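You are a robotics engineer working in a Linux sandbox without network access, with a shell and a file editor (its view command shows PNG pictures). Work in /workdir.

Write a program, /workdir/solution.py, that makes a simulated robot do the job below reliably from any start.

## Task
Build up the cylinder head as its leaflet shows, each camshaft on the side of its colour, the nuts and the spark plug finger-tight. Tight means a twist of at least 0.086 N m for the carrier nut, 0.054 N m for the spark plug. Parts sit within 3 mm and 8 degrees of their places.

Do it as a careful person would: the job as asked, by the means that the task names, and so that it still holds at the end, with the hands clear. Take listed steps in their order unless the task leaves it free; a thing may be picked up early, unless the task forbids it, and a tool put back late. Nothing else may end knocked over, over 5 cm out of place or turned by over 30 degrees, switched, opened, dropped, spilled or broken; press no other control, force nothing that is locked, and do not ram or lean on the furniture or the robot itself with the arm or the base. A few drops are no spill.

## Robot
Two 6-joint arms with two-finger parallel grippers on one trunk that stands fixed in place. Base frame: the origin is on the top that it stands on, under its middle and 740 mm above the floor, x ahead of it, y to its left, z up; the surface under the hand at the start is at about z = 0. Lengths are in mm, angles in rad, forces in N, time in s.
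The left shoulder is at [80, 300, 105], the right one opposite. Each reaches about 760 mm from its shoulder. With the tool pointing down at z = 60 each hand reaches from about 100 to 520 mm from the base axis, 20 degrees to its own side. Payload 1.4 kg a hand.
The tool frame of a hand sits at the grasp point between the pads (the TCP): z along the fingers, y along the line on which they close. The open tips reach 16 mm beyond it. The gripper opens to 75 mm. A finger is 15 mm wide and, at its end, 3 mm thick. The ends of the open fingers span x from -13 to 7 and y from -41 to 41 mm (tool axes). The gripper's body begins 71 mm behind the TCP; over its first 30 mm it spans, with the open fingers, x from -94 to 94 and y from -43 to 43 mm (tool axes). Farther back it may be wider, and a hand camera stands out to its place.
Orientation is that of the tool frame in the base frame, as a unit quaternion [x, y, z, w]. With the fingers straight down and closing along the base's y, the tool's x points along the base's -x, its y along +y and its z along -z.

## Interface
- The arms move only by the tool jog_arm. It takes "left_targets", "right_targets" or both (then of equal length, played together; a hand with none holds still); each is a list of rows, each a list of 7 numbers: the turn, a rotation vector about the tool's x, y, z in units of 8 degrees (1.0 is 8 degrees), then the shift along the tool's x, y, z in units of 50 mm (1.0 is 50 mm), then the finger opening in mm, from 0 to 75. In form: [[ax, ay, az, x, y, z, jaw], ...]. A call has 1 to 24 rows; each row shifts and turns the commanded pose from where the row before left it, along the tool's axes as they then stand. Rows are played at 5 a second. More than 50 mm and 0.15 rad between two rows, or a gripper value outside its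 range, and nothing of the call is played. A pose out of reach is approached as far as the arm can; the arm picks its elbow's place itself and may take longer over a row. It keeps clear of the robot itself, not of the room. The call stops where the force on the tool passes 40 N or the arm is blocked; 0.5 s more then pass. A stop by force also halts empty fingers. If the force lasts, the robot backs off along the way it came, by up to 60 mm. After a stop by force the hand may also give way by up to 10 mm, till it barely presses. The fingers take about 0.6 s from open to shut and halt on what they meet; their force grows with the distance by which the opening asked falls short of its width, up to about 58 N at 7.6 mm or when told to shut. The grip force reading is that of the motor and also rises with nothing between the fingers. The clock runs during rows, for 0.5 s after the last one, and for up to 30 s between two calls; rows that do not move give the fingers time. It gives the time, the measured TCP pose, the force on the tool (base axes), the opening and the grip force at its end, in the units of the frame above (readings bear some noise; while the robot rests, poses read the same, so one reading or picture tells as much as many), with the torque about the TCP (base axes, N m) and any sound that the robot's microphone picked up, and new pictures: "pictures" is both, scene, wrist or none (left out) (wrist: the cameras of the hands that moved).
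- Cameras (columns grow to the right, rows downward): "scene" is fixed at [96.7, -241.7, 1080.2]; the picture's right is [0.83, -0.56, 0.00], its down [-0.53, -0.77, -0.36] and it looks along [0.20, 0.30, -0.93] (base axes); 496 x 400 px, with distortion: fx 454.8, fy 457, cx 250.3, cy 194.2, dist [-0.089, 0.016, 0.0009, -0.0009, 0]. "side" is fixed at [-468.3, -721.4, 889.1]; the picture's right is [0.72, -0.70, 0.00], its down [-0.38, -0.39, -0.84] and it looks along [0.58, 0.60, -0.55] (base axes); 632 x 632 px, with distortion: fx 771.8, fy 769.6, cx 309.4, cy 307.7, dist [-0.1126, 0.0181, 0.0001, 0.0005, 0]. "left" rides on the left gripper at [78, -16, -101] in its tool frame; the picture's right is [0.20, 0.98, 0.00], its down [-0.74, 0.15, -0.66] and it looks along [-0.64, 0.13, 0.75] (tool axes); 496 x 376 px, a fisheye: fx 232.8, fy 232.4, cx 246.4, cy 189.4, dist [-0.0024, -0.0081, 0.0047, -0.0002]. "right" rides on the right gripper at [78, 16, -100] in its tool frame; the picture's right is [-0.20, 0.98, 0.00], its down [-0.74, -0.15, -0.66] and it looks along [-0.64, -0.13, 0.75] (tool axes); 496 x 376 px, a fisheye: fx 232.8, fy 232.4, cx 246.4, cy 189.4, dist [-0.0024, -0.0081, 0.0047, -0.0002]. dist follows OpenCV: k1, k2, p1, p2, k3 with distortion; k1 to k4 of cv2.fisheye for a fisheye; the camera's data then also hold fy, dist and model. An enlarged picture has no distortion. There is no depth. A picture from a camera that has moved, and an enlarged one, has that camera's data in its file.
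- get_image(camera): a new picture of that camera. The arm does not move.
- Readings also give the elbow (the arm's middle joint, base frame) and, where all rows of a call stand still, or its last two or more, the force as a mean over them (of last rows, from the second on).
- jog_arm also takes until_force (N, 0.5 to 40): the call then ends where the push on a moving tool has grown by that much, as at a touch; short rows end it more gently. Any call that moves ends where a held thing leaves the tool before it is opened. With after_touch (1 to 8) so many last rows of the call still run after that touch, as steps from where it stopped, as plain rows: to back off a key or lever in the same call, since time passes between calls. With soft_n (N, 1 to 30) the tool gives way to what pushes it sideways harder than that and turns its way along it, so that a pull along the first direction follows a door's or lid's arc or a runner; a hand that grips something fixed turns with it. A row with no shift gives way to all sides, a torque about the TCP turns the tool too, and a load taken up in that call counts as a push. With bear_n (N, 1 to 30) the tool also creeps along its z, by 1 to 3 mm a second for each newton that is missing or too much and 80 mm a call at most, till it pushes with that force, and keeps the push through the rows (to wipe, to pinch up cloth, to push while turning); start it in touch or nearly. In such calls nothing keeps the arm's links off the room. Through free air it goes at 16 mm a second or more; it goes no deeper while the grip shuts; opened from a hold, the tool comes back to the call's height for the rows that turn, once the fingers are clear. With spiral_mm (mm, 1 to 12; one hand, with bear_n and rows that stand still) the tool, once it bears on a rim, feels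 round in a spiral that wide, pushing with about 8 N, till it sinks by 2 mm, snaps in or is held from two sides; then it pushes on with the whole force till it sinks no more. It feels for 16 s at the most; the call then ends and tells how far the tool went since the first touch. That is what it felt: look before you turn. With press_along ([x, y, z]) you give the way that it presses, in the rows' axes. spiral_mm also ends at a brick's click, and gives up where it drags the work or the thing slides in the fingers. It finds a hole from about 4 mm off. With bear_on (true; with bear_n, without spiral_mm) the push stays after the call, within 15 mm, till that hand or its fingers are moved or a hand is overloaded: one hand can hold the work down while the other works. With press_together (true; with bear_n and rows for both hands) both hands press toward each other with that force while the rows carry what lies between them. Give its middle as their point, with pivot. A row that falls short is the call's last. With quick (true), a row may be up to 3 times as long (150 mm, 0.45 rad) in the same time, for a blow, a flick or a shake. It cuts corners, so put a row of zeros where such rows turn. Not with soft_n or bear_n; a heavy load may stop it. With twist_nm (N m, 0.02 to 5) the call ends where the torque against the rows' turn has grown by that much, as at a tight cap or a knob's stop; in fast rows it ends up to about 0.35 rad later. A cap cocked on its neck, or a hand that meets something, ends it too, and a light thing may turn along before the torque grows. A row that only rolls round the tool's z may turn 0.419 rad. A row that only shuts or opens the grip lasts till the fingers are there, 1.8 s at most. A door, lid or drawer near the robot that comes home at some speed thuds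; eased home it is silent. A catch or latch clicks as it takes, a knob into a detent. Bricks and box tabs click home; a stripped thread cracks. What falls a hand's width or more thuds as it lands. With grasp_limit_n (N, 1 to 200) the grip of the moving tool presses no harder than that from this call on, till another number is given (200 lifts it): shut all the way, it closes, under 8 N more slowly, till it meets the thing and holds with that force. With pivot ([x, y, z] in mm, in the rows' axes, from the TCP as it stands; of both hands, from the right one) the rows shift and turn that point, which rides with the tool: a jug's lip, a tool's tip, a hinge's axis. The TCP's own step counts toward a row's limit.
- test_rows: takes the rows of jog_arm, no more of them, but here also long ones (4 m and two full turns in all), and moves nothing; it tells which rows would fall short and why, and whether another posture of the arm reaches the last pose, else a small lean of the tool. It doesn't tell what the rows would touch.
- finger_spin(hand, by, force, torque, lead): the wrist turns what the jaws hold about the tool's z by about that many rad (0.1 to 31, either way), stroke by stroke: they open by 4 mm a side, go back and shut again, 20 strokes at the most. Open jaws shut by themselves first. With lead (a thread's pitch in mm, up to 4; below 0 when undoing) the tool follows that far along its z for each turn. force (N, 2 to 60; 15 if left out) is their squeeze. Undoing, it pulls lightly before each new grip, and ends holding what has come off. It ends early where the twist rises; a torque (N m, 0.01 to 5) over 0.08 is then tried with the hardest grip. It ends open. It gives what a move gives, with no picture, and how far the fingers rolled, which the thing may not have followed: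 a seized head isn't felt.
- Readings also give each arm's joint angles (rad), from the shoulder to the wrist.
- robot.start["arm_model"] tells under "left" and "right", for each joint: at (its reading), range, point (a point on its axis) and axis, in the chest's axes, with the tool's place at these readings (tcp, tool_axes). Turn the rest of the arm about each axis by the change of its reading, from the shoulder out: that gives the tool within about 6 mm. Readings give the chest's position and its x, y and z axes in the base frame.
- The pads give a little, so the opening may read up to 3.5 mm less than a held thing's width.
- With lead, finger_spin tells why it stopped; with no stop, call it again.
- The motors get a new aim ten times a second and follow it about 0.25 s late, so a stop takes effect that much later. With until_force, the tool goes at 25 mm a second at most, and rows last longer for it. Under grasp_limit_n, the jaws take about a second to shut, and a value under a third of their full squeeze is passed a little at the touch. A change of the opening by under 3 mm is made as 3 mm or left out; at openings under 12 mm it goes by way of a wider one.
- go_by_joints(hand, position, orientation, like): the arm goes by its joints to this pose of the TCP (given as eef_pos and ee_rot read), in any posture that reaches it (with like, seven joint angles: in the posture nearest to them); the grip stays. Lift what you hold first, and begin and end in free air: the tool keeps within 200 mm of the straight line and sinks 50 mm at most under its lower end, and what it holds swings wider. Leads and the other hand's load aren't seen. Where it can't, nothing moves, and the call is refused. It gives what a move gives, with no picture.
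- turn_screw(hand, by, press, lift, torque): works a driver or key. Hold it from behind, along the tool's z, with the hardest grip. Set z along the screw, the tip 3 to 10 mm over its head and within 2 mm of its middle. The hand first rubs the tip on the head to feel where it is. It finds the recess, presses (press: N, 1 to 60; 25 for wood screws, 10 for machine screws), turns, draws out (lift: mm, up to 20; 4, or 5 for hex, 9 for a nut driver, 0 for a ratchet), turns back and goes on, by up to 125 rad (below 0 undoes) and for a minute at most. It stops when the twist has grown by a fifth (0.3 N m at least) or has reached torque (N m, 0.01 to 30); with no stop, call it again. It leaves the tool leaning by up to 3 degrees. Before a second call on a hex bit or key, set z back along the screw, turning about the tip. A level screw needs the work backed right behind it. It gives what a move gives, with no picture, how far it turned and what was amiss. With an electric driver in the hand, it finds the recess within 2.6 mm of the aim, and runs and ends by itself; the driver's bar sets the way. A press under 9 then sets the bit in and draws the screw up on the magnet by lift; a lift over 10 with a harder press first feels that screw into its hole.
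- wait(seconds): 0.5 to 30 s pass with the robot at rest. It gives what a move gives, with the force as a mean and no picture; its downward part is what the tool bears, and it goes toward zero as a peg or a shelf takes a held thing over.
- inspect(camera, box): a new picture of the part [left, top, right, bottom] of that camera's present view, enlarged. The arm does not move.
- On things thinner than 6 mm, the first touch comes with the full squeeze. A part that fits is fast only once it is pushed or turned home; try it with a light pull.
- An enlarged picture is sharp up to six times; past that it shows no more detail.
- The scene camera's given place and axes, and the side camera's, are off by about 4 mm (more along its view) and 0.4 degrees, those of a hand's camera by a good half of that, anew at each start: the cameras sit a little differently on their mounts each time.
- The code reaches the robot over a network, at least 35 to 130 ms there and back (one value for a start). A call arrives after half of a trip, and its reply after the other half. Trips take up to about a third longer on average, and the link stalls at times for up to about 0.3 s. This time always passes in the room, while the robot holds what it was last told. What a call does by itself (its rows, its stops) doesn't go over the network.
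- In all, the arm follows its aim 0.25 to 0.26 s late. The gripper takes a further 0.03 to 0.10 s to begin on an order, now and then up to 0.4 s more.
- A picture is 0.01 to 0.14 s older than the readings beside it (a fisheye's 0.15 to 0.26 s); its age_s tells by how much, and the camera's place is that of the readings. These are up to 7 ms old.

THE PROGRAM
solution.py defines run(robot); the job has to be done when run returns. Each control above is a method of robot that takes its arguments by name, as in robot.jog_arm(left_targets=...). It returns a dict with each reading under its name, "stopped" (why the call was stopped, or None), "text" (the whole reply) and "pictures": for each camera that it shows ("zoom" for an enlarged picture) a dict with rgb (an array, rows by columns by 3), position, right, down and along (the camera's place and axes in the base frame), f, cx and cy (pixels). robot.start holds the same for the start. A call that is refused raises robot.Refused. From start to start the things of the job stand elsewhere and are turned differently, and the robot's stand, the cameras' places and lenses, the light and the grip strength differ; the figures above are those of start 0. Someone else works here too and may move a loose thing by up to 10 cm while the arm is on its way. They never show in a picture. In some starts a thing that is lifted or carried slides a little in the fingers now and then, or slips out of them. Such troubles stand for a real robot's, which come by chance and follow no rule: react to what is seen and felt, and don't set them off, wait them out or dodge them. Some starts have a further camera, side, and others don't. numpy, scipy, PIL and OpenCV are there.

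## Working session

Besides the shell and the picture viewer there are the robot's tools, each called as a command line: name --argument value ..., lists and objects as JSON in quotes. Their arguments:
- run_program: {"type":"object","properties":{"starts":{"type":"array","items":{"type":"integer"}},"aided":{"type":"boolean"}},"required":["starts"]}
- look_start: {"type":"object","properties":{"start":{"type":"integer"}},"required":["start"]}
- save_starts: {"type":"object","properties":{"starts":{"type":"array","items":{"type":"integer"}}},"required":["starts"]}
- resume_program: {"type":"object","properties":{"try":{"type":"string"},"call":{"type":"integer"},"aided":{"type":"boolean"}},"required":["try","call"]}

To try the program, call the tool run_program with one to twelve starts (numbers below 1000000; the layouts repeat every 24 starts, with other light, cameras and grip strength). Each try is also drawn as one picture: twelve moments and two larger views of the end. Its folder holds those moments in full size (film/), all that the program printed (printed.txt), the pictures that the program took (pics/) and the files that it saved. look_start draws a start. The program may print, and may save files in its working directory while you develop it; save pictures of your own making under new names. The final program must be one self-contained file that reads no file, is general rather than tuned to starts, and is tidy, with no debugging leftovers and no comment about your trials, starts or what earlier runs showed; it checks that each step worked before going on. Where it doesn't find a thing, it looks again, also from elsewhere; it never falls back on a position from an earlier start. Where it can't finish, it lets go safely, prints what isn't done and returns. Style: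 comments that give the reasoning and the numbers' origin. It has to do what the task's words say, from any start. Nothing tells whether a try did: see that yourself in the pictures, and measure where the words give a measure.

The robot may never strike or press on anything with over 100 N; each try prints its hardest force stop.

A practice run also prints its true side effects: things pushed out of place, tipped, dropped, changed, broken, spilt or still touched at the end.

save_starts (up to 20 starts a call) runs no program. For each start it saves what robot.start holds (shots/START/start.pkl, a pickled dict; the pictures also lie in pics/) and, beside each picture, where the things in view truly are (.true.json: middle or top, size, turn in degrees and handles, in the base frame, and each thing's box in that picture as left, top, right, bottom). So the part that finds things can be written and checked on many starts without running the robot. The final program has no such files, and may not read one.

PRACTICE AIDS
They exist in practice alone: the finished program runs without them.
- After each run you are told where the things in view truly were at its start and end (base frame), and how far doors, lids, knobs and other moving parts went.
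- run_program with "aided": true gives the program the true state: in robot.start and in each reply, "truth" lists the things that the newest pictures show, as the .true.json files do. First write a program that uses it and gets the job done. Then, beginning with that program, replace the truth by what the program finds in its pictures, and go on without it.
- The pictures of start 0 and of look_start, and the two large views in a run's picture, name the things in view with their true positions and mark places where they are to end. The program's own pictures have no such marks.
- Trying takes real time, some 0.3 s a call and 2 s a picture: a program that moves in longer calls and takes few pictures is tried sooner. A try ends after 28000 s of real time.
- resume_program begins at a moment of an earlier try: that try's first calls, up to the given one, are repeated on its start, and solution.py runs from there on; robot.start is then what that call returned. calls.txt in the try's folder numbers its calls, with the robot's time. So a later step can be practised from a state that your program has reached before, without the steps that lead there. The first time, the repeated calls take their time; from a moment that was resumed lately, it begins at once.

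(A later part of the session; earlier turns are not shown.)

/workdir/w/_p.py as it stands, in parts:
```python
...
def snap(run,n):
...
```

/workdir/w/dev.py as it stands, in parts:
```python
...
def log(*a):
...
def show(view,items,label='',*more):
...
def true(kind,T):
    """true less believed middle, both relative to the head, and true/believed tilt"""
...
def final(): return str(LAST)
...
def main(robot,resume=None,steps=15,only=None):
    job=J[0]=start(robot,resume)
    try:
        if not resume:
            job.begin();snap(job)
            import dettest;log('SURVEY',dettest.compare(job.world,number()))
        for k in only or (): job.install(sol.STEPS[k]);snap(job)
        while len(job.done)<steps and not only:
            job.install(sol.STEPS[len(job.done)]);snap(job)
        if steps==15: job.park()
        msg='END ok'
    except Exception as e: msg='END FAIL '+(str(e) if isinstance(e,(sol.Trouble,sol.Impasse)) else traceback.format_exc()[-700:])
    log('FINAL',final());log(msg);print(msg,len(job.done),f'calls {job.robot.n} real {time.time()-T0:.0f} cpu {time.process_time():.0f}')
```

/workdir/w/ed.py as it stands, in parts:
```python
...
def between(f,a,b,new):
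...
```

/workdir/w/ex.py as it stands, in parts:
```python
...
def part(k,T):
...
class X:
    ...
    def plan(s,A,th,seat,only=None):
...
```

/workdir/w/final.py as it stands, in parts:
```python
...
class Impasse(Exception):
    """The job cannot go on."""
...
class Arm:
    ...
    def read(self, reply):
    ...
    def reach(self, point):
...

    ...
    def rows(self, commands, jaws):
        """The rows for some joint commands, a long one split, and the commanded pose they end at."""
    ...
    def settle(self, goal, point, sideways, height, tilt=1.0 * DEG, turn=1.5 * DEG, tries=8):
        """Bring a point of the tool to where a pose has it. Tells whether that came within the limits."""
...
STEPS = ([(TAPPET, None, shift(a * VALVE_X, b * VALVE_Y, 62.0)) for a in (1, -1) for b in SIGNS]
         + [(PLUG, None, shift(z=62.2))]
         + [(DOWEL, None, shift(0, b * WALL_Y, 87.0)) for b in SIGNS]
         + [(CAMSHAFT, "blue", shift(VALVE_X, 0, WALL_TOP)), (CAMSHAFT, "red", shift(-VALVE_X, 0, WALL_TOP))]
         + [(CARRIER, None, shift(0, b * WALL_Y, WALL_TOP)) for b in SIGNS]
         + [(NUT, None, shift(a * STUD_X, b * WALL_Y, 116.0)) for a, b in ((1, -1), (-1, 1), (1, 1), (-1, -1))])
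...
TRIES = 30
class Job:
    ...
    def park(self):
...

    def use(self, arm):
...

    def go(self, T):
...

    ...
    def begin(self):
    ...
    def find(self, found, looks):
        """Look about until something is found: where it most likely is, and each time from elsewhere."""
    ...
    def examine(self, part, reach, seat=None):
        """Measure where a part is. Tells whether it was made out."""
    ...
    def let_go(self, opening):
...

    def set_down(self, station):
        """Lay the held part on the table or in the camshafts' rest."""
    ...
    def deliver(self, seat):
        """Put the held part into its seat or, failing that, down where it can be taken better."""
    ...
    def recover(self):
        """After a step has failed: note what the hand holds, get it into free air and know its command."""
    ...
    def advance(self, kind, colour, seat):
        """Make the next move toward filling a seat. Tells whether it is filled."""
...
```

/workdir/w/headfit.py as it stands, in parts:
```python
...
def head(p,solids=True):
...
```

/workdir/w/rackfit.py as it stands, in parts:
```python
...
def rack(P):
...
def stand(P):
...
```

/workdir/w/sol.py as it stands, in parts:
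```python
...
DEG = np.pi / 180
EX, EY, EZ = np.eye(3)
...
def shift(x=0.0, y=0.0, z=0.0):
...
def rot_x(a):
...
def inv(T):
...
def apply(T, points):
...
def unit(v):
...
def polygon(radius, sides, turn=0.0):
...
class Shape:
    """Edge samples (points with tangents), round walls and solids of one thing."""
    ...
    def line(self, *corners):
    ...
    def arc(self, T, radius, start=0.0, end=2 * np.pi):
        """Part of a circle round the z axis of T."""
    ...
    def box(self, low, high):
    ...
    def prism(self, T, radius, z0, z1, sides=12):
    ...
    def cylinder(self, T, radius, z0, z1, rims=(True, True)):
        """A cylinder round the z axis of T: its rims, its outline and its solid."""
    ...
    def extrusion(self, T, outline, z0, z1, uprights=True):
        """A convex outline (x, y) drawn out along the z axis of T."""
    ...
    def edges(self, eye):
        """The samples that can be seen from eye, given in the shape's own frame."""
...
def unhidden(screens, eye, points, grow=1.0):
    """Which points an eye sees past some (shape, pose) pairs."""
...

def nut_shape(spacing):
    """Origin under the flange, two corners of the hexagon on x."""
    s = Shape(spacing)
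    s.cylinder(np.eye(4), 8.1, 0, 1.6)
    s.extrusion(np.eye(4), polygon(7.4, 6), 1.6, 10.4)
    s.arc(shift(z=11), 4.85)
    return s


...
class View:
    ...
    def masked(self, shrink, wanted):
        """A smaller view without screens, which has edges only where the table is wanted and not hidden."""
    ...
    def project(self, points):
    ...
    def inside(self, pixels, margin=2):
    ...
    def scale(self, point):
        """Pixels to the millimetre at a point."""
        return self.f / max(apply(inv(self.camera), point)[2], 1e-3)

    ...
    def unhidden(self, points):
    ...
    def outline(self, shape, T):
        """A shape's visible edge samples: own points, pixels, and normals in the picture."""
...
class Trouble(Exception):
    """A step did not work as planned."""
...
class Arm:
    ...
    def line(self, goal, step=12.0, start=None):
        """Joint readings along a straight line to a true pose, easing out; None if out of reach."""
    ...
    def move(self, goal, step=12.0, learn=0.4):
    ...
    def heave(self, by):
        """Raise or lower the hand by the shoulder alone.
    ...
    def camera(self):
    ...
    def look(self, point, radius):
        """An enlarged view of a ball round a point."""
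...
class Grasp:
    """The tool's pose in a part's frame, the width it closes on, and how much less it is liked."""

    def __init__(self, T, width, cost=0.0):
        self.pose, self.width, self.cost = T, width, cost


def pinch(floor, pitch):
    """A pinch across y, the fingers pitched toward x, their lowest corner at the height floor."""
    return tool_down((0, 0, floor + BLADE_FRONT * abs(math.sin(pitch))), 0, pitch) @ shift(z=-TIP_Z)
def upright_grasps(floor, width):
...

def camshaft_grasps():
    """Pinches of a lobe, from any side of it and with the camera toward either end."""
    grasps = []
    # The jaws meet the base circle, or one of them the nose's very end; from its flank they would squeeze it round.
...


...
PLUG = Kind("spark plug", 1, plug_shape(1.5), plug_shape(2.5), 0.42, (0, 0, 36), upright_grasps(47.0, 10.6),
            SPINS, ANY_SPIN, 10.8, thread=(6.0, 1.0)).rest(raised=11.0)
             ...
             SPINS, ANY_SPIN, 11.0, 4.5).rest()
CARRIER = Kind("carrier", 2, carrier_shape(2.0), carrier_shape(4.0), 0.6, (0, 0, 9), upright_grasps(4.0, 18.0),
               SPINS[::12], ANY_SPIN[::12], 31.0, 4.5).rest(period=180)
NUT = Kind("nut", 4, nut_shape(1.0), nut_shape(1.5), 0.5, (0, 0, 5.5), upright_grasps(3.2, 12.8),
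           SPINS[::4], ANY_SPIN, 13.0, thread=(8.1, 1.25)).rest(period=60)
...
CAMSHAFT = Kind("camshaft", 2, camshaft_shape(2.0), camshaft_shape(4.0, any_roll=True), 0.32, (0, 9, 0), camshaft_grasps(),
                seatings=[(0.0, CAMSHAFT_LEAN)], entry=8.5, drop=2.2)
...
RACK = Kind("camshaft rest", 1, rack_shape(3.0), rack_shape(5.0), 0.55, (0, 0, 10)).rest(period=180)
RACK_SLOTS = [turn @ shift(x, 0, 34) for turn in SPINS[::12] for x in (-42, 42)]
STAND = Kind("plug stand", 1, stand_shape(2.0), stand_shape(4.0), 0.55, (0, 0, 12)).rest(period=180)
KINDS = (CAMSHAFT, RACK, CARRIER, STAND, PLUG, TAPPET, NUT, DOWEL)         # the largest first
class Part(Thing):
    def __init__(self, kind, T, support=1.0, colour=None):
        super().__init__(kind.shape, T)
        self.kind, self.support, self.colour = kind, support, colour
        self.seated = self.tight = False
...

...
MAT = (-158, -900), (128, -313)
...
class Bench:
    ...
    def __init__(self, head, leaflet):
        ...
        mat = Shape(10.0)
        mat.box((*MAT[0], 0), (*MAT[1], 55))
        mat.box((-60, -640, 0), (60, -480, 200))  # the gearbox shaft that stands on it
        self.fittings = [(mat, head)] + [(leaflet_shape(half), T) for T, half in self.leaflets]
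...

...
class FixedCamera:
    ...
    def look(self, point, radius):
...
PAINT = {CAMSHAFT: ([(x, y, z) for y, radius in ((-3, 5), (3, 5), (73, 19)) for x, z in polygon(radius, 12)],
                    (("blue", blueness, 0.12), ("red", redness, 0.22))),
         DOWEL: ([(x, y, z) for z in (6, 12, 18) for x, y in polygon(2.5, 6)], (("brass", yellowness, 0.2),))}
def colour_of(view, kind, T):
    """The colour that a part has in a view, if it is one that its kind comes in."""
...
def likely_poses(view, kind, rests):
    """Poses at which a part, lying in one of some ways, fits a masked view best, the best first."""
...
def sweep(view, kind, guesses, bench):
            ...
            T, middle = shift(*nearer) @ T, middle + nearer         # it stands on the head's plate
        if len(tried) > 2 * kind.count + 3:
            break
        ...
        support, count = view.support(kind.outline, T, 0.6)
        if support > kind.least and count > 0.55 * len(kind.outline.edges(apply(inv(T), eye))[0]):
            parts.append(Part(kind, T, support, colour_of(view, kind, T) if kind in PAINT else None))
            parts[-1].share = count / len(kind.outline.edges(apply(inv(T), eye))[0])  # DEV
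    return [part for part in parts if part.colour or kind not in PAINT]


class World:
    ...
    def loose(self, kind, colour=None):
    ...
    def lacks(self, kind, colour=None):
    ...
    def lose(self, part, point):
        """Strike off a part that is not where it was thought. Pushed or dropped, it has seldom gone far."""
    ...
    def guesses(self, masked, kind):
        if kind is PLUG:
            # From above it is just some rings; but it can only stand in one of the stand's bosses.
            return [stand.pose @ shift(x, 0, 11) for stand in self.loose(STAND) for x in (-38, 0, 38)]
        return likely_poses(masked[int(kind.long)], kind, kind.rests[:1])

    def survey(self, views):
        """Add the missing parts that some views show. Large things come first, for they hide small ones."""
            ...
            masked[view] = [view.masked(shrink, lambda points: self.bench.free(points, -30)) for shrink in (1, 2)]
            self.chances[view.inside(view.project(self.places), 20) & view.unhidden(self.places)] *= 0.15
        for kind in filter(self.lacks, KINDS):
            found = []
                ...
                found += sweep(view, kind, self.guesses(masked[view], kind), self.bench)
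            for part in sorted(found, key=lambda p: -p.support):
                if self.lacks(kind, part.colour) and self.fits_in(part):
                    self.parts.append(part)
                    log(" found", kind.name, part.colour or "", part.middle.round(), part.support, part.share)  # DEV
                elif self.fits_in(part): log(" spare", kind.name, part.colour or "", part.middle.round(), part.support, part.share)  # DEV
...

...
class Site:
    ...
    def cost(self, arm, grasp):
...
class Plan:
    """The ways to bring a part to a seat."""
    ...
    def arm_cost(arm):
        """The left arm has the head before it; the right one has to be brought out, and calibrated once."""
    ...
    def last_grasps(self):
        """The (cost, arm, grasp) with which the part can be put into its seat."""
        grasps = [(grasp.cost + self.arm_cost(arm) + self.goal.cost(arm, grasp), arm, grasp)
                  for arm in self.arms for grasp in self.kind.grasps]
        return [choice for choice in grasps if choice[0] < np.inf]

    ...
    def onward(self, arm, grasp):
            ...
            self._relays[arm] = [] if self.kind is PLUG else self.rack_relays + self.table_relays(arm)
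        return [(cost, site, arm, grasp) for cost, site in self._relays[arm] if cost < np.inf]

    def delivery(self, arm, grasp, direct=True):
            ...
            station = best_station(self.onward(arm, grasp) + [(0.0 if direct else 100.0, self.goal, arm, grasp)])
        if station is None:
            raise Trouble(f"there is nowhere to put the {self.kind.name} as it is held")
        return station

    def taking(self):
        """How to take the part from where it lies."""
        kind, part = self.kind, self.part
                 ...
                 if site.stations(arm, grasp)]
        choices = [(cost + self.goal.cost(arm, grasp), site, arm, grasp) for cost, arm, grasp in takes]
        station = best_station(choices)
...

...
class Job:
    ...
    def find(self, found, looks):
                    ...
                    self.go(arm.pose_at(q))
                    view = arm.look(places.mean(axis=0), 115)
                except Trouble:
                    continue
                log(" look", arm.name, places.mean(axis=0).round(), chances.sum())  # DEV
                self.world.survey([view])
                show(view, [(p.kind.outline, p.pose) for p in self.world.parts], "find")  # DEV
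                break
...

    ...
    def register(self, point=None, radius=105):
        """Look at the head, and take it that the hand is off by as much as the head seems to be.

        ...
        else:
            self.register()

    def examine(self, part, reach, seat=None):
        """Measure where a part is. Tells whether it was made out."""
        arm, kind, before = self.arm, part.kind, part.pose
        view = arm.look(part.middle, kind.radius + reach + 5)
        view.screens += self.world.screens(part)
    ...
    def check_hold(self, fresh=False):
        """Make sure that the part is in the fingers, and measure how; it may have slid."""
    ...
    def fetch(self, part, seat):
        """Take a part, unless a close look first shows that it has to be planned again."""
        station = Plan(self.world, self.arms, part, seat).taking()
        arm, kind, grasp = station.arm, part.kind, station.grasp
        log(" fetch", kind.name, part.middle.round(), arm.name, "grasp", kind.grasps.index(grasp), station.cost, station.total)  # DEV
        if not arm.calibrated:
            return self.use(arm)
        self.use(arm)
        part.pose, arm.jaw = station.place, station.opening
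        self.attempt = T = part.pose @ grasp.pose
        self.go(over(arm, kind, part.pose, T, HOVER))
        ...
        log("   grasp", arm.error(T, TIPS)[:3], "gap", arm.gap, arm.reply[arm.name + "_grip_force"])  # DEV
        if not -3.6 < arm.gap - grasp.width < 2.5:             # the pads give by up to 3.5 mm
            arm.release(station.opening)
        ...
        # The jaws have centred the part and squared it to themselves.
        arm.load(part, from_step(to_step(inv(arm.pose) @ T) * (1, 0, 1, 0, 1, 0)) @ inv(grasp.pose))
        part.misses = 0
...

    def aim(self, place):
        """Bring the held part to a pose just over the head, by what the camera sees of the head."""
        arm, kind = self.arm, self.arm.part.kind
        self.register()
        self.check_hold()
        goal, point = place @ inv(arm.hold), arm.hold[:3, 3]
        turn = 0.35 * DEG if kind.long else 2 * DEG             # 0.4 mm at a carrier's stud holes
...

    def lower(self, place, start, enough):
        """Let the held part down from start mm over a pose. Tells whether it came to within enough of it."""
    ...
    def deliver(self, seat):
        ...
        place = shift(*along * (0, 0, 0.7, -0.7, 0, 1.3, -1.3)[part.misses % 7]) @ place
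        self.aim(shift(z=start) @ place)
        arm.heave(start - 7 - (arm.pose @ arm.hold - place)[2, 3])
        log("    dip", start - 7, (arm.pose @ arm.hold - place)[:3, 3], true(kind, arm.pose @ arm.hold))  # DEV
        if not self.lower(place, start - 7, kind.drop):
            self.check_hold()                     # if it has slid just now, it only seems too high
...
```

```bash
cd /workdir/w; grep -n "def new" -A14 nutev.py | head -40; cat dettest.py; cat summ.sh; ls ../shots | tr '\n' ' '; du -sh ../runs; df -h /workdir | tail -1
```

```text
import sys,pickle,glob,time,re,types
import sol
from sol import *
from lay import truth
SEEN={};NAMES={'tappet':'bucket tappet','spark plug':'spark plug','dowel':'dowel pin','carrier':'cam carrier','nut':'carrier nut','camshaft':'t camshaft'}
np.set_printoptions(precision=2,suppress=True,linewidth=170)
def compare(world,s):
    T=[t for t in truth(s) if any(n in t['name'] for n in NAMES.values())];out=[];errs=[]
    for p in world.parts:
        if p.kind.name not in NAMES: out.append(f'{p.kind.name[-5:]} {p.support:.2f}');continue
        m=[t for t in T if NAMES[p.kind.name] in t['name'] and (p.colour or '').replace('brass','') in t['name'] and norm(np.array(t['centre'][:2])-p.middle[:2])<25]
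        if m: T.remove(m[0]);errs.append(p.middle[:2]-m[0]['centre'][:2])
        else: out.append(f'FALSE {p.kind.name} {p.middle.round()} {p.support:.2f}')
    errs=np.array(errs);md=np.median(errs,0)
    return f"{s} err {md.round()} max {norm(errs-md).max():.0f} {out} missed {[(t['name'][-6:],*map(int,t['centre'])) for t in T]}"
if __name__=='__main__':
  sol.log=lambda *a:print(*a) if a[0] in (' spare','  paint') and not SEEN.get((a[0],a[1],str(a[2]//20 if a[0]=='  paint' else a[3]//20),a[3] if a[0]=='  paint' else 0)) and not SEEN.update({(a[0],a[1],str(a[2]//20 if a[0]=='  paint' else a[3]//20),a[3] if a[0]=='  paint' else 0):1}) else None
  for f in sorted(glob.glob('../runs/02[45]*/tiles.pkl')):
    s=int(re.search(r'start(\d+)',f)[1]);head,pics=pickle.load(open(f,'rb'));t0=time.time()
    w=World(Bench(head,None),[types.SimpleNamespace(base=np.array([60,y,105])) for y in(300,-300)]);w.survey([View(p,camera_pose(p)) for p in pics])
    print(compare(w,s),round(time.time()-t0),'s')
#!/bin/bash
# brief account of runs: calls at each step, troubles
for d in "$@"; do echo -n "$(basename $d): "; awk '/SURVEY/{$1="";printf "%s; ",substr($0,1,80)} /STEP/{printf "%s@%s ",$3,$1} /TROUBLE|STOPPED|TEXT|REFUSED|cal failed/{n=$1;$1="";$2="";if($0!=p)printf "[%s%s] ",n,substr($0,1,44);else printf "+";p=$0} /deliver \[/{printf "(relay) "} /FINAL|END/{$1="";printf "%s",substr($0,1,90)} END{print ""}' $d/log.txt; done
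0 1 10 11 12 13 14 15 16 17 18 19 2 20 21 22 23 3 4 5 6 7 8 9 3.8G	../runs
/dev/vda        252G  5.4G   76G   7% /
```

```bash
cd /workdir/w; cat nutev.py | head -40; python3 dettest.py 2>&1 | grep -v "paint\|spare" | cut -c1-200 > /tmp/det_old.txt; cat /tmp/det_old.txt
```

```text
from ba import *
A=pickle.load(open('grab.pkl','rb'))
def nut2(spacing):
    s=Shape(spacing)
    for r,z in ((8.3,.3),(8.15,1.5),(7.7,2.0),(4.85,11),(4.23,10.4)): s.arc(shift(z=z),r)
    s.prism(np.eye(4),8.2,0,1.5,16)
    s.extrusion(np.eye(4),polygon(7.5,6),2.3,10.4,uprights=UP)
    s.line(*[(x,y,11) for x,y in polygon(6.8,6)[[0,1,2,3,4,5,0]]])
    return s
def polish(v,S,T,T0,cov):
    x,y,ray=v.camera[:3,0],v.camera[:3,1],unit(T[:3,3]-v.camera[:3,3])
    starts=[T]+[shift(*(a*d))@T for d in (.5*x,.6*y,3*ray,6*ray) for a in SIGNS]
    return max((fit([v],S,T0,cov(T0),(.4,.3,.2),P)[0] for P in starts),key=lambda P:v.support(S,P,.15)[0])
L=[x for x in A if x['kind']=='nut' and (x['label']=='held' or x['true'][2]<20 and x['support']>.5 and norm(x['off'])<9)]
cov=lambda T:doubt(T,[4,4,4,.02,.02,.2],shift(*apply(T,NUT.middle)))
res={}
for x in L:
    v=load(x);T0=guess(v,NUT);out=[]
    for UP in (None,True,False):
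        S=NUT.shape if UP is None else nut2(1.0)
        T=search(v,S,[T0@rot_z(a*DEG) for a in range(-24,25,12)],5,cov,NUT.middle,False)[0][1]
        out.append(T)
        if UP is not None: out.append(polish(v,S,T,T,cov))
    res[x['run'],x['n']]=(x['label'],v.tool,v.camera,out,v.true,[v.support(S,T)[0] for T in out])
pickle.dump(res,open('nutev.pkl','wb'))
0 err [-2.  5.] max 3 [' rest 0.75', 'stand 0.66', 'FALSE tappet [283. 200.  21.] 0.50'] missed [('tappet', 577, 384, 11)] 30 s
2 err [  5. -12.] max 1 [' rest 0.74', 'stand 0.73'] missed [('tappet', 158, 535, 11), ('el pin', 333, 407, 22)] 22 s
5 err [-4. 12.] max 2 [] missed [('mshaft', 400, 419, 34), ('tappet', 213, 415, 11), ('arrier', 46, 130, 9), ('k plug', 459, -29, 48)] 22 s
8 err [-3. -1.] max 3 [' rest 0.68', 'stand 0.72'] missed [('mshaft', 408, 583, 34), ('mshaft', 142, 580, 18), ('tappet', 129, 415, 11), ('el pin', 414, 477, 12)] 17 s
18 err [ 13. -10.] max 2 [' rest 0.77', 'stand 0.65'] missed [('mshaft', 163, 531, 18), ('tappet', 95, 626, 11)] 16 s
22 err [-7. -1.] max 18 [' rest 0.79', 'stand 0.91'] missed [] 27 s
7 err [ 3. -1.] max 4 [' rest 0.81', 'stand 0.68'] missed [] 28 s
```

```bash
cd /workdir/w; ./E <<'EOF'
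sub('25','''    """Origin under the flange, two corners of the hexagon on x."""
    s = Shape(spacing)
    s.cylinder(np.eye(4), 8.1, 0, 1.6)
    s.extrusion(np.eye(4), polygon(7.4, 6), 1.6, 10.4)
    s.arc(shift(z=11), 4.85)
    return s
''','''    """Origin under the flange, two corners of the hexagon on x. Without chamfers, one rim stands for each."""
    s = Shape(spacing)
    s.arc(shift(z=11), 4.85)
    if not chamfers:
        s.cylinder(np.eye(4), 8.1, 0, 1.6)
        s.extrusion(np.eye(4), polygon(7.4, 6), 1.6, 10.4)
        return s
    for radius, z in ((8.3, 0.3), (8.15, 1.5), (7.7, 2.0), (4.23, 10.4)):
        s.arc(shift(z=z), radius)
    s.prism(np.eye(4), 8.2, 0, 1.5, 16)
    s.extrusion(np.eye(4), polygon(7.5, 6), 2.3, 10.4)
    top = [(x, y, 11) for x, y in polygon(6.8, 6)]
    s.line(*top, top[0])
    return s
''')
sub('25','def nut_shape(spacing):','def nut_shape(spacing, chamfers=True):')
sub('55','nut_shape(1.5), 0.5','nut_shape(1.5, chamfers=False), 0.5')
# grasps
sub('55','''    """The tool's pose in a part's frame, the width it closes on, and how much less it is liked."""

    def __init__(self, T, width, cost=0.0):
        self.pose, self.width, self.cost = T, width, cost
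''','''    """The tool's pose in a part's frame, the width it closes on, and how much less it is liked.

    One that comes at the part askew turns into the grasp closed, as the jaws square the part to themselves.
    """

    def __init__(self, T, width, cost=0.0, closed=None):
        self.pose, self.width, self.cost, self.closed = T, width, cost, closed or self
''')
sub('55','''def camshaft_grasps():''','''def carrier_grasps():
    """Pinches of the middle. Where a carrier lies close beside the head, the hand has to lean away from that."""
    middle = shift(z=13)                          # of the part of the carrier that is between the pads
    return upright_grasps(4.0, 18.0) + [
        Grasp(middle @ rot_x(roll * DEG) @ inv(middle) @ square.pose, 18.0, square.cost + 2 + abs(roll) / 5, square)
        for square in upright_grasps(8.0, 18.0) for roll in (15, -15, 25, -25)]


def camshaft_grasps():''')
sub('55','0.6, (0, 0, 9), upright_grasps(4.0, 18.0),','0.6, (0, 0, 9), carrier_grasps(),')
sub('70','''        grasps = [(grasp.cost + self.arm_cost(arm) + self.goal.cost(arm, grasp), arm, grasp)
                  for arm in self.arms for grasp in self.kind.grasps]''','''        grasps = [(grasp.cost + self.arm_cost(arm) + self.goal.cost(arm, grasp.closed), arm, grasp)
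                  for arm in self.arms for grasp in self.kind.grasps]''')
sub('70','''        return [(cost, site, arm, grasp) for cost, site in self._relays[arm] if cost < np.inf]''','''        return [(cost, site, arm, grasp.closed) for cost, site in self._relays[arm] if cost < np.inf]''')
sub('70','''        """How to take the part from where it lies."""''','''        """How to take the part from where it lies; None if no hand can."""''')
sub('70','''cost + self.goal.cost(arm, grasp), site, arm, grasp) for cost, arm, grasp in takes]''','''cost + self.goal.cost(arm, grasp.closed), site, arm, grasp) for cost, arm, grasp in takes]''')
sub('70','''        if station is None:
            raise Trouble(f"no hand can take the {kind.name} where it lies")
''','')
sub('80','''        station = Plan(self.world, self.arms, part, seat).taking()
''','''        station = Plan(self.world, self.arms, part, seat).taking()
        if station is None:
            # The others go first, which may clear the way. Then it is sought afresh, for it may not be what it seemed.
            part.tries += 3
            if part.tries > 7:
                self.world.lose(part, part.middle)
            raise Trouble(f"no hand can take the {part.kind.name} where it lies")
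''')
sub('80','''(1, 0, 1, 0, 1, 0)) @ inv(grasp.pose))''','''(1, 0, 1, 0, 1, 0)) @ inv(grasp.closed.pose))''')
sub('80','''        if not -3.6 < arm.gap - grasp.width < 2.5:             # the pads give by up to 3.5 mm''','''        # The pads give by up to 3.5 mm; a nut is 2 mm wider over its corners, and a lobe is not round.
        if not -3.6 < arm.gap - grasp.width < (2.5 if kind is CAMSHAFT else 0.7):''')
# mat
sub('60','''        mat.box((*MAT[0], 0), (*MAT[1], 55))
''','''        for inset, top in ((0, 13), (14, 36), (100, 55)):     # the mat's rim, and the parts laid out on it
            mat.box((*np.add(MAT[0], inset), 0), (*np.subtract(MAT[1], inset), top))
''')
# survey
sub('30','''        """Pixels to the millimetre at a point."""
        return self.f / max(apply(inv(self.camera), point)[2], 1e-3)''','''        """Pixels to the millimetre at a point, or at several."""
        return self.f / np.maximum(apply(inv(self.camera), point)[..., 2], 1e-3)''')
sub('65','''            # From above it is just some rings; but it can only stand in one of the stand's bosses.
            return [stand.pose @ shift(x, 0, 11) for stand in self.loose(STAND) for x in (-38, 0, 38)]
        return likely_poses(masked[int(kind.long)], kind, kind.rests[:1])''','''            # From above it is just some rings; but it can only stand in one of the stand's bosses.
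            # A stand that is partly hidden may have been placed a boss too far.
            return [stand.pose @ shift(x, 0, 11) for stand in self.loose(STAND) for x in (0, -38, 38, -76, 76)]
        slots = [rack.pose @ slot for rack in self.loose(RACK) for slot in RACK_SLOTS] * (kind is CAMSHAFT)
        return slots + likely_poses(masked[int(kind.long)], kind, kind.rests[:1])''')
sub('65','''            self.chances[view.inside(view.project(self.places), 20) & view.unhidden(self.places)] *= 0.15
''','''            seen = view.inside(view.project(self.places), 20) & view.unhidden(self.places)
            # At under 1.5 pixels to the millimetre, small parts are more and more often overlooked.
            self.chances[seen] *= np.interp(view.scale(self.places[seen]), (0.5, 1.5), (0.9, 0.15))
''')
sub('65','''            for part in sorted(found, key=lambda p: -p.support):''','''            for part in sorted(found, key=lambda p: -p.merit):''')
sub('65','part.middle.round(), part.support, part.share)','part.middle.round(), part.merit)',0)
sub('55','''    def __init__(self, kind, T, support=1.0, colour=None):
        super().__init__(kind.shape, T)
        self.kind, self.support, self.colour = kind, support, colour''','''    def __init__(self, kind, T, merit, colour):
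        super().__init__(kind.shape, T)
        self.kind, self.colour = kind, colour
        self.merit = merit                        # the share of all its edges that were seen as it was found''')
between('60','''        if support > kind.least and count > 0.55''','''    return [part for part in parts if part.colour''','''        share = count / len(kind.outline.edges(apply(inv(T), eye))[0])
        if support > kind.least and share > 0.55:
            parts.append(Part(kind, T, support * share, colour_of(view, kind, T) if kind in PAINT else None))
''')
sub('60','''        if len(tried) > 2 * kind.count + 3:''','''        if len(tried) > 2 * kind.count + 3 + len(RACK_SLOTS) * (kind is CAMSHAFT):''')
sub('80','''                    view = arm.look(places.mean(axis=0), 115)
''','''                    # A long thing is often cut off by the border of the closer picture.
                    wide = any(self.world.lacks(kind) for kind in KINDS if kind.long)
                    views = [arm.look(places.mean(axis=0), radius) for radius in (115, 200)[:1 + wide]]
''')
sub('80','''                self.world.survey([view])
                show(view, [(p.kind.outline, p.pose) for p in self.world.parts], "find")  # DEV''','''                self.world.survey(views)
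                show(views[-1], [(p.kind.outline, p.pose) for p in self.world.parts], "find")  # DEV''')
# plug gauge
sub('80','''        arm, kind = self.arm, self.arm.part.kind
        self.register()
        self.check_hold()
        goal, point''','''        arm, kind = self.arm, self.arm.part.kind
        goal, point''')
sub('80','''    def aim(self, place):''','''    def gauge(self, hole):
        """A picture leaves open by 3 mm how far off the plug's end is; a touch on the rim of its hole tells."""
        arm = self.arm
        # The rim is from 5.3 to 12.8 mm out.
        rim = shift(*9 * unit(np.cross(EZ, hole[:3, 3] - arm.camera[:3, 3]))) @ hole
        arm.move(shift(z=7) @ rim @ inv(arm.hold), 6.0)
        self.register(hole[:3, 3], 62)
        arm.heave(-11 - (arm.pose @ arm.hold - rim)[2, 3])
        plug = arm.pose @ arm.hold
        ray = unit(plug[:3, 3] - arm.camera[:3, 3])
        slide = (rim - plug)[2, 3] / ray[2]
        log("   gauge", slide, ray, true(PLUG, plug), true(PLUG, shift(*slide * ray) @ plug))  # DEV
        if abs(slide) < 8:
            arm.hold = inv(arm.pose) @ shift(*slide * ray) @ plug
        arm.heave(5)

    def aim(self, place):''')
sub('80','''        self.aim(shift(z=start) @ place)
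''','''        self.register()
        self.check_hold()
        if kind is PLUG:
            self.gauge(shift(z=kind.entry - plan.end) @ place)
        self.aim(shift(z=start) @ place)
''')
sub('80','''        if not self.lower(place, start - 7, kind.drop):''','''        if not self.lower(place, start - 7, kind.drop) and not kind.thread:''')
EOF
sed -i 's/p.support/p.merit/g' dettest.py; python3 dettest.py 2>&1 | grep -v "paint\|spare" | cut -c1-200
```

```text
0 err [-1.  5.] max 3 [' rest 0.65', 'stand 0.66', 'FALSE tappet [283. 200.  21.] 0.29'] missed [('tappet', 577, 384, 11)] 30 s
2 err [  4. -12.] max 1 [' rest 0.53', 'stand 0.73'] missed [('tappet', 158, 535, 11), ('el pin', 333, 407, 22)] 25 s
5 err [-4. 12.] max 2 [] missed [('mshaft', 400, 419, 34), ('tappet', 213, 415, 11), ('arrier', 46, 130, 9), ('k plug', 459, -29, 48)] 24 s
8 err [-3. -1.] max 3 [' rest 0.53', 'stand 0.72'] missed [('mshaft', 408, 583, 34), ('mshaft', 142, 580, 18), ('tappet', 129, 415, 11), ('el pin', 414, 477, 12)] 20 s
18 err [ 13. -10.] max 2 [' rest 0.68', 'stand 0.65'] missed [('mshaft', 163, 531, 18), ('tappet', 95, 626, 11)] 18 s
22 err [-7. -1.] max 18 [' rest 0.64', 'stand 0.84'] missed [] 28 s
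7 err [ 3. -1.] max 4 [' rest 0.68', 'stand 0.68'] missed [] 30 s
```

```bash
cd /workdir/w; ./E <<'EOF'
between('80','''    def set_down(self, station):''','''    def deliver(self, seat):''','''    def set_down(self, place, opening, rack=None):
        """Lay the held part on the table, in the camshafts' rest or back where it came from."""
        arm, part = self.arm, self.arm.part
        high = 16.0 if rack or part.kind is PLUG else 8.0     # over the V-blocks, or the stand's boss
        self.go(shift(z=high + 14) @ place @ inv(arm.hold))
        if rack:
            place = inv(rack.pose) @ place
            self.examine(rack, 14)                # if the shaft hides it, it is taken to be where it was
            place = rack.pose @ place
        self.check_hold()
        above = shift(z=high) @ place @ inv(arm.hold)
        arm.move(above, 6.0)
        arm.settle(above, arm.hold[:3, 3], 1.2, 3.0, 1.5 * DEG, 1.5 * DEG)
        self.lower(place, high, 4.0)
        self.let_go(opening)
        part.pose = place
        if arm is not self.arms[0]:               # it would be in the left arm's way
            self.park()

''')
sub('80','return self.set_down(station)','return self.set_down(station.place, station.opening, station.site.rack)')
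sub('80','''        part.misses = 0
''','''        part.misses, part.origin = 0, inv(arm.bias) @ arm.pose @ arm.hold
''')
sub('55','''        self.tries = self.misses = 0              # how often it was gone for, and did not go in
''','''        self.tries = self.misses = 0              # how often it was gone for, and did not go in
        self.origin = None                        # where it was last taken up
''')
sub('80','''        if self.arms[1].reach(head[:3, 3]) < 600:
            with suppress(Trouble):
                self.use(self.arms[1])
        self.use(self.arms[0])
        self.find(''','''        for arm in self.arms[::-1]:
            if arm.reach(head[:3, 3]) < 600:
                self.persist(lambda: self.use(arm) or True, 1)
        self.find(''')
between('80','''    def install(self, step):''','''        raise Impasse(f"the {kind.name} could not be fitted")''','''    def persist(self, move, tries):
        """Make a move again and again, whatever goes wrong in it, till it tells that it is through."""
        for _ in range(tries):
            try:
                self.attempt = None
                if move():
                    return True
            except Trouble as trouble:
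                log("TROUBLE", str(trouble))  # DEV
                self.trouble = trouble
                with suppress(Trouble):
                    self.recover()
        return False

    def install(self, step):
        kind, colour, seat = step
        log("STEP", len(self.done), kind.name)  # DEV
        self.trouble = "it would not stay in its seat"
        if not self.persist(lambda: self.advance(kind, colour, self.world.head @ seat), TRIES):
    ''')
sub('80','''        raise Impasse(f"the {kind.name} could not be fitted")
''','''        raise Impasse(f"a {kind.name} could not be fitted ({self.trouble})")
        self.done.append(step)

    def leave(self):
        """Make the next move toward empty hands and parked arms. Tells whether they are."""
        arm = self.arm
        if arm and arm.part:
            self.set_down(arm.part.origin, arm.gap + 9)
        self.park()
        return True


def run(robot):
    job = Job(robot)
    try:
        job.begin()
        for step in STEPS:
            job.install(step)
    except (Impasse, Trouble) as reason:
        print(f"Stopped: {reason}.")
    if not job.persist(job.leave, 4):
        print(f"The arms could not be cleared away: {job.trouble}.")
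    left = Counter(f"{colour or ''} {kind.name}".strip() for kind, colour, _ in STEPS[len(job.done):])
    print("Not done: " + ", ".join(f"{n} x {name}" for name, n in left.items()) if left else "The head is built up.")
''')
sub('80','''        self.done, self.attempt = [], None        # the steps, and the tool's pose for the move in hand
''','''        self.done, self.attempt = [], None        # the steps, and the tool's pose for the move in hand
        self.trouble = None                       # what last went wrong
''')
sub('00','import math\n','import math\nfrom collections import Counter\n')
sub('40','''            reply = self.robot.jog_arm(**{self.name + "_targets": rows[k:k + 24]})
''','''            try:
                reply = self.robot.jog_arm(**{self.name + "_targets": rows[k:k + 24]})
            except self.robot.Refused as refusal:
                reply = {**self.reply, "stopped": str(refusal)}
''')
EOF
sed -n '/def install/,/def leave/p' ../src/80_job.py
python3 - <<'EOF'
import re
p='/workdir/w/dev.py';s=open(p).read()
s=s.replace("        if steps==15: job.park()\n        msg='END ok'","        msg='END ok'")
s=s.replace("    log('FINAL',final())","    if steps==15: log('LEAVE',job.persist(job.leave,4))\n    log('FINAL',final())")
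open(p,'w').write(s)
EOF
cat ../solution.py; python3 -m pyflakes final.py 2>&1 | head
```

```text
    def install(self, step):
        kind, colour, seat = step
        log("STEP", len(self.done), kind.name)  # DEV
        self.trouble = "it would not stay in its seat"
        if not self.persist(lambda: self.advance(kind, colour, self.world.head @ seat), TRIES):
            raise Impasse(f"a {kind.name} could not be fitted ({self.trouble})")
        self.done.append(step)

    def leave(self):
import sys; sys.path.insert(0,'/workdir/w')
import dev
def run(robot): dev.main(robot)
python3.13: No module named pyflakes
```

```bash
cd /workdir/w; ./E <<'EOF'
sub('80','self.trouble = trouble\n','self.trouble = str(trouble)\n')
EOF
./P <<'EOF'
import glob,time
f=sorted(glob.glob('/workdir/runs/037_start2/snap/[0-9]*.pkl'),key=lambda s:int(s.split('/')[-1][:-4]))[-1]
job=snap('037_start2',int(f.split('/')[-1][:-4]))
print(len(job.done),[(p.kind.name,p.middle.round()) for p in job.world.parts if not p.seated])
for p in job.world.loose(CARRIER):
    t=time.time();st=Plan(job.world,job.arms,p,job.world.head@STEPS[len(job.done)][2]).taking()
    print(st and (st.arm.name,CARRIER.grasps.index(st.grasp),st.cost,st.total,st.opening),time.time()-t)
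EOF
```

```text
10 [('camshaft rest', array([316., 510.,  10.])), ('carrier', array([333., 221.,   9.])), ('plug stand', array([418., 111.,  12.])), ('nut', array([188.,  83.,   5.])), ('nut', array([193., 224.,   5.])), ('nut', array([273., 144.,   6.])), ('nut', array([315.,  83.,   6.]))]
('left', 15, np.float64(2.469938784693962), np.float64(9.113431249193818), 30.0) 1.924072265625
```

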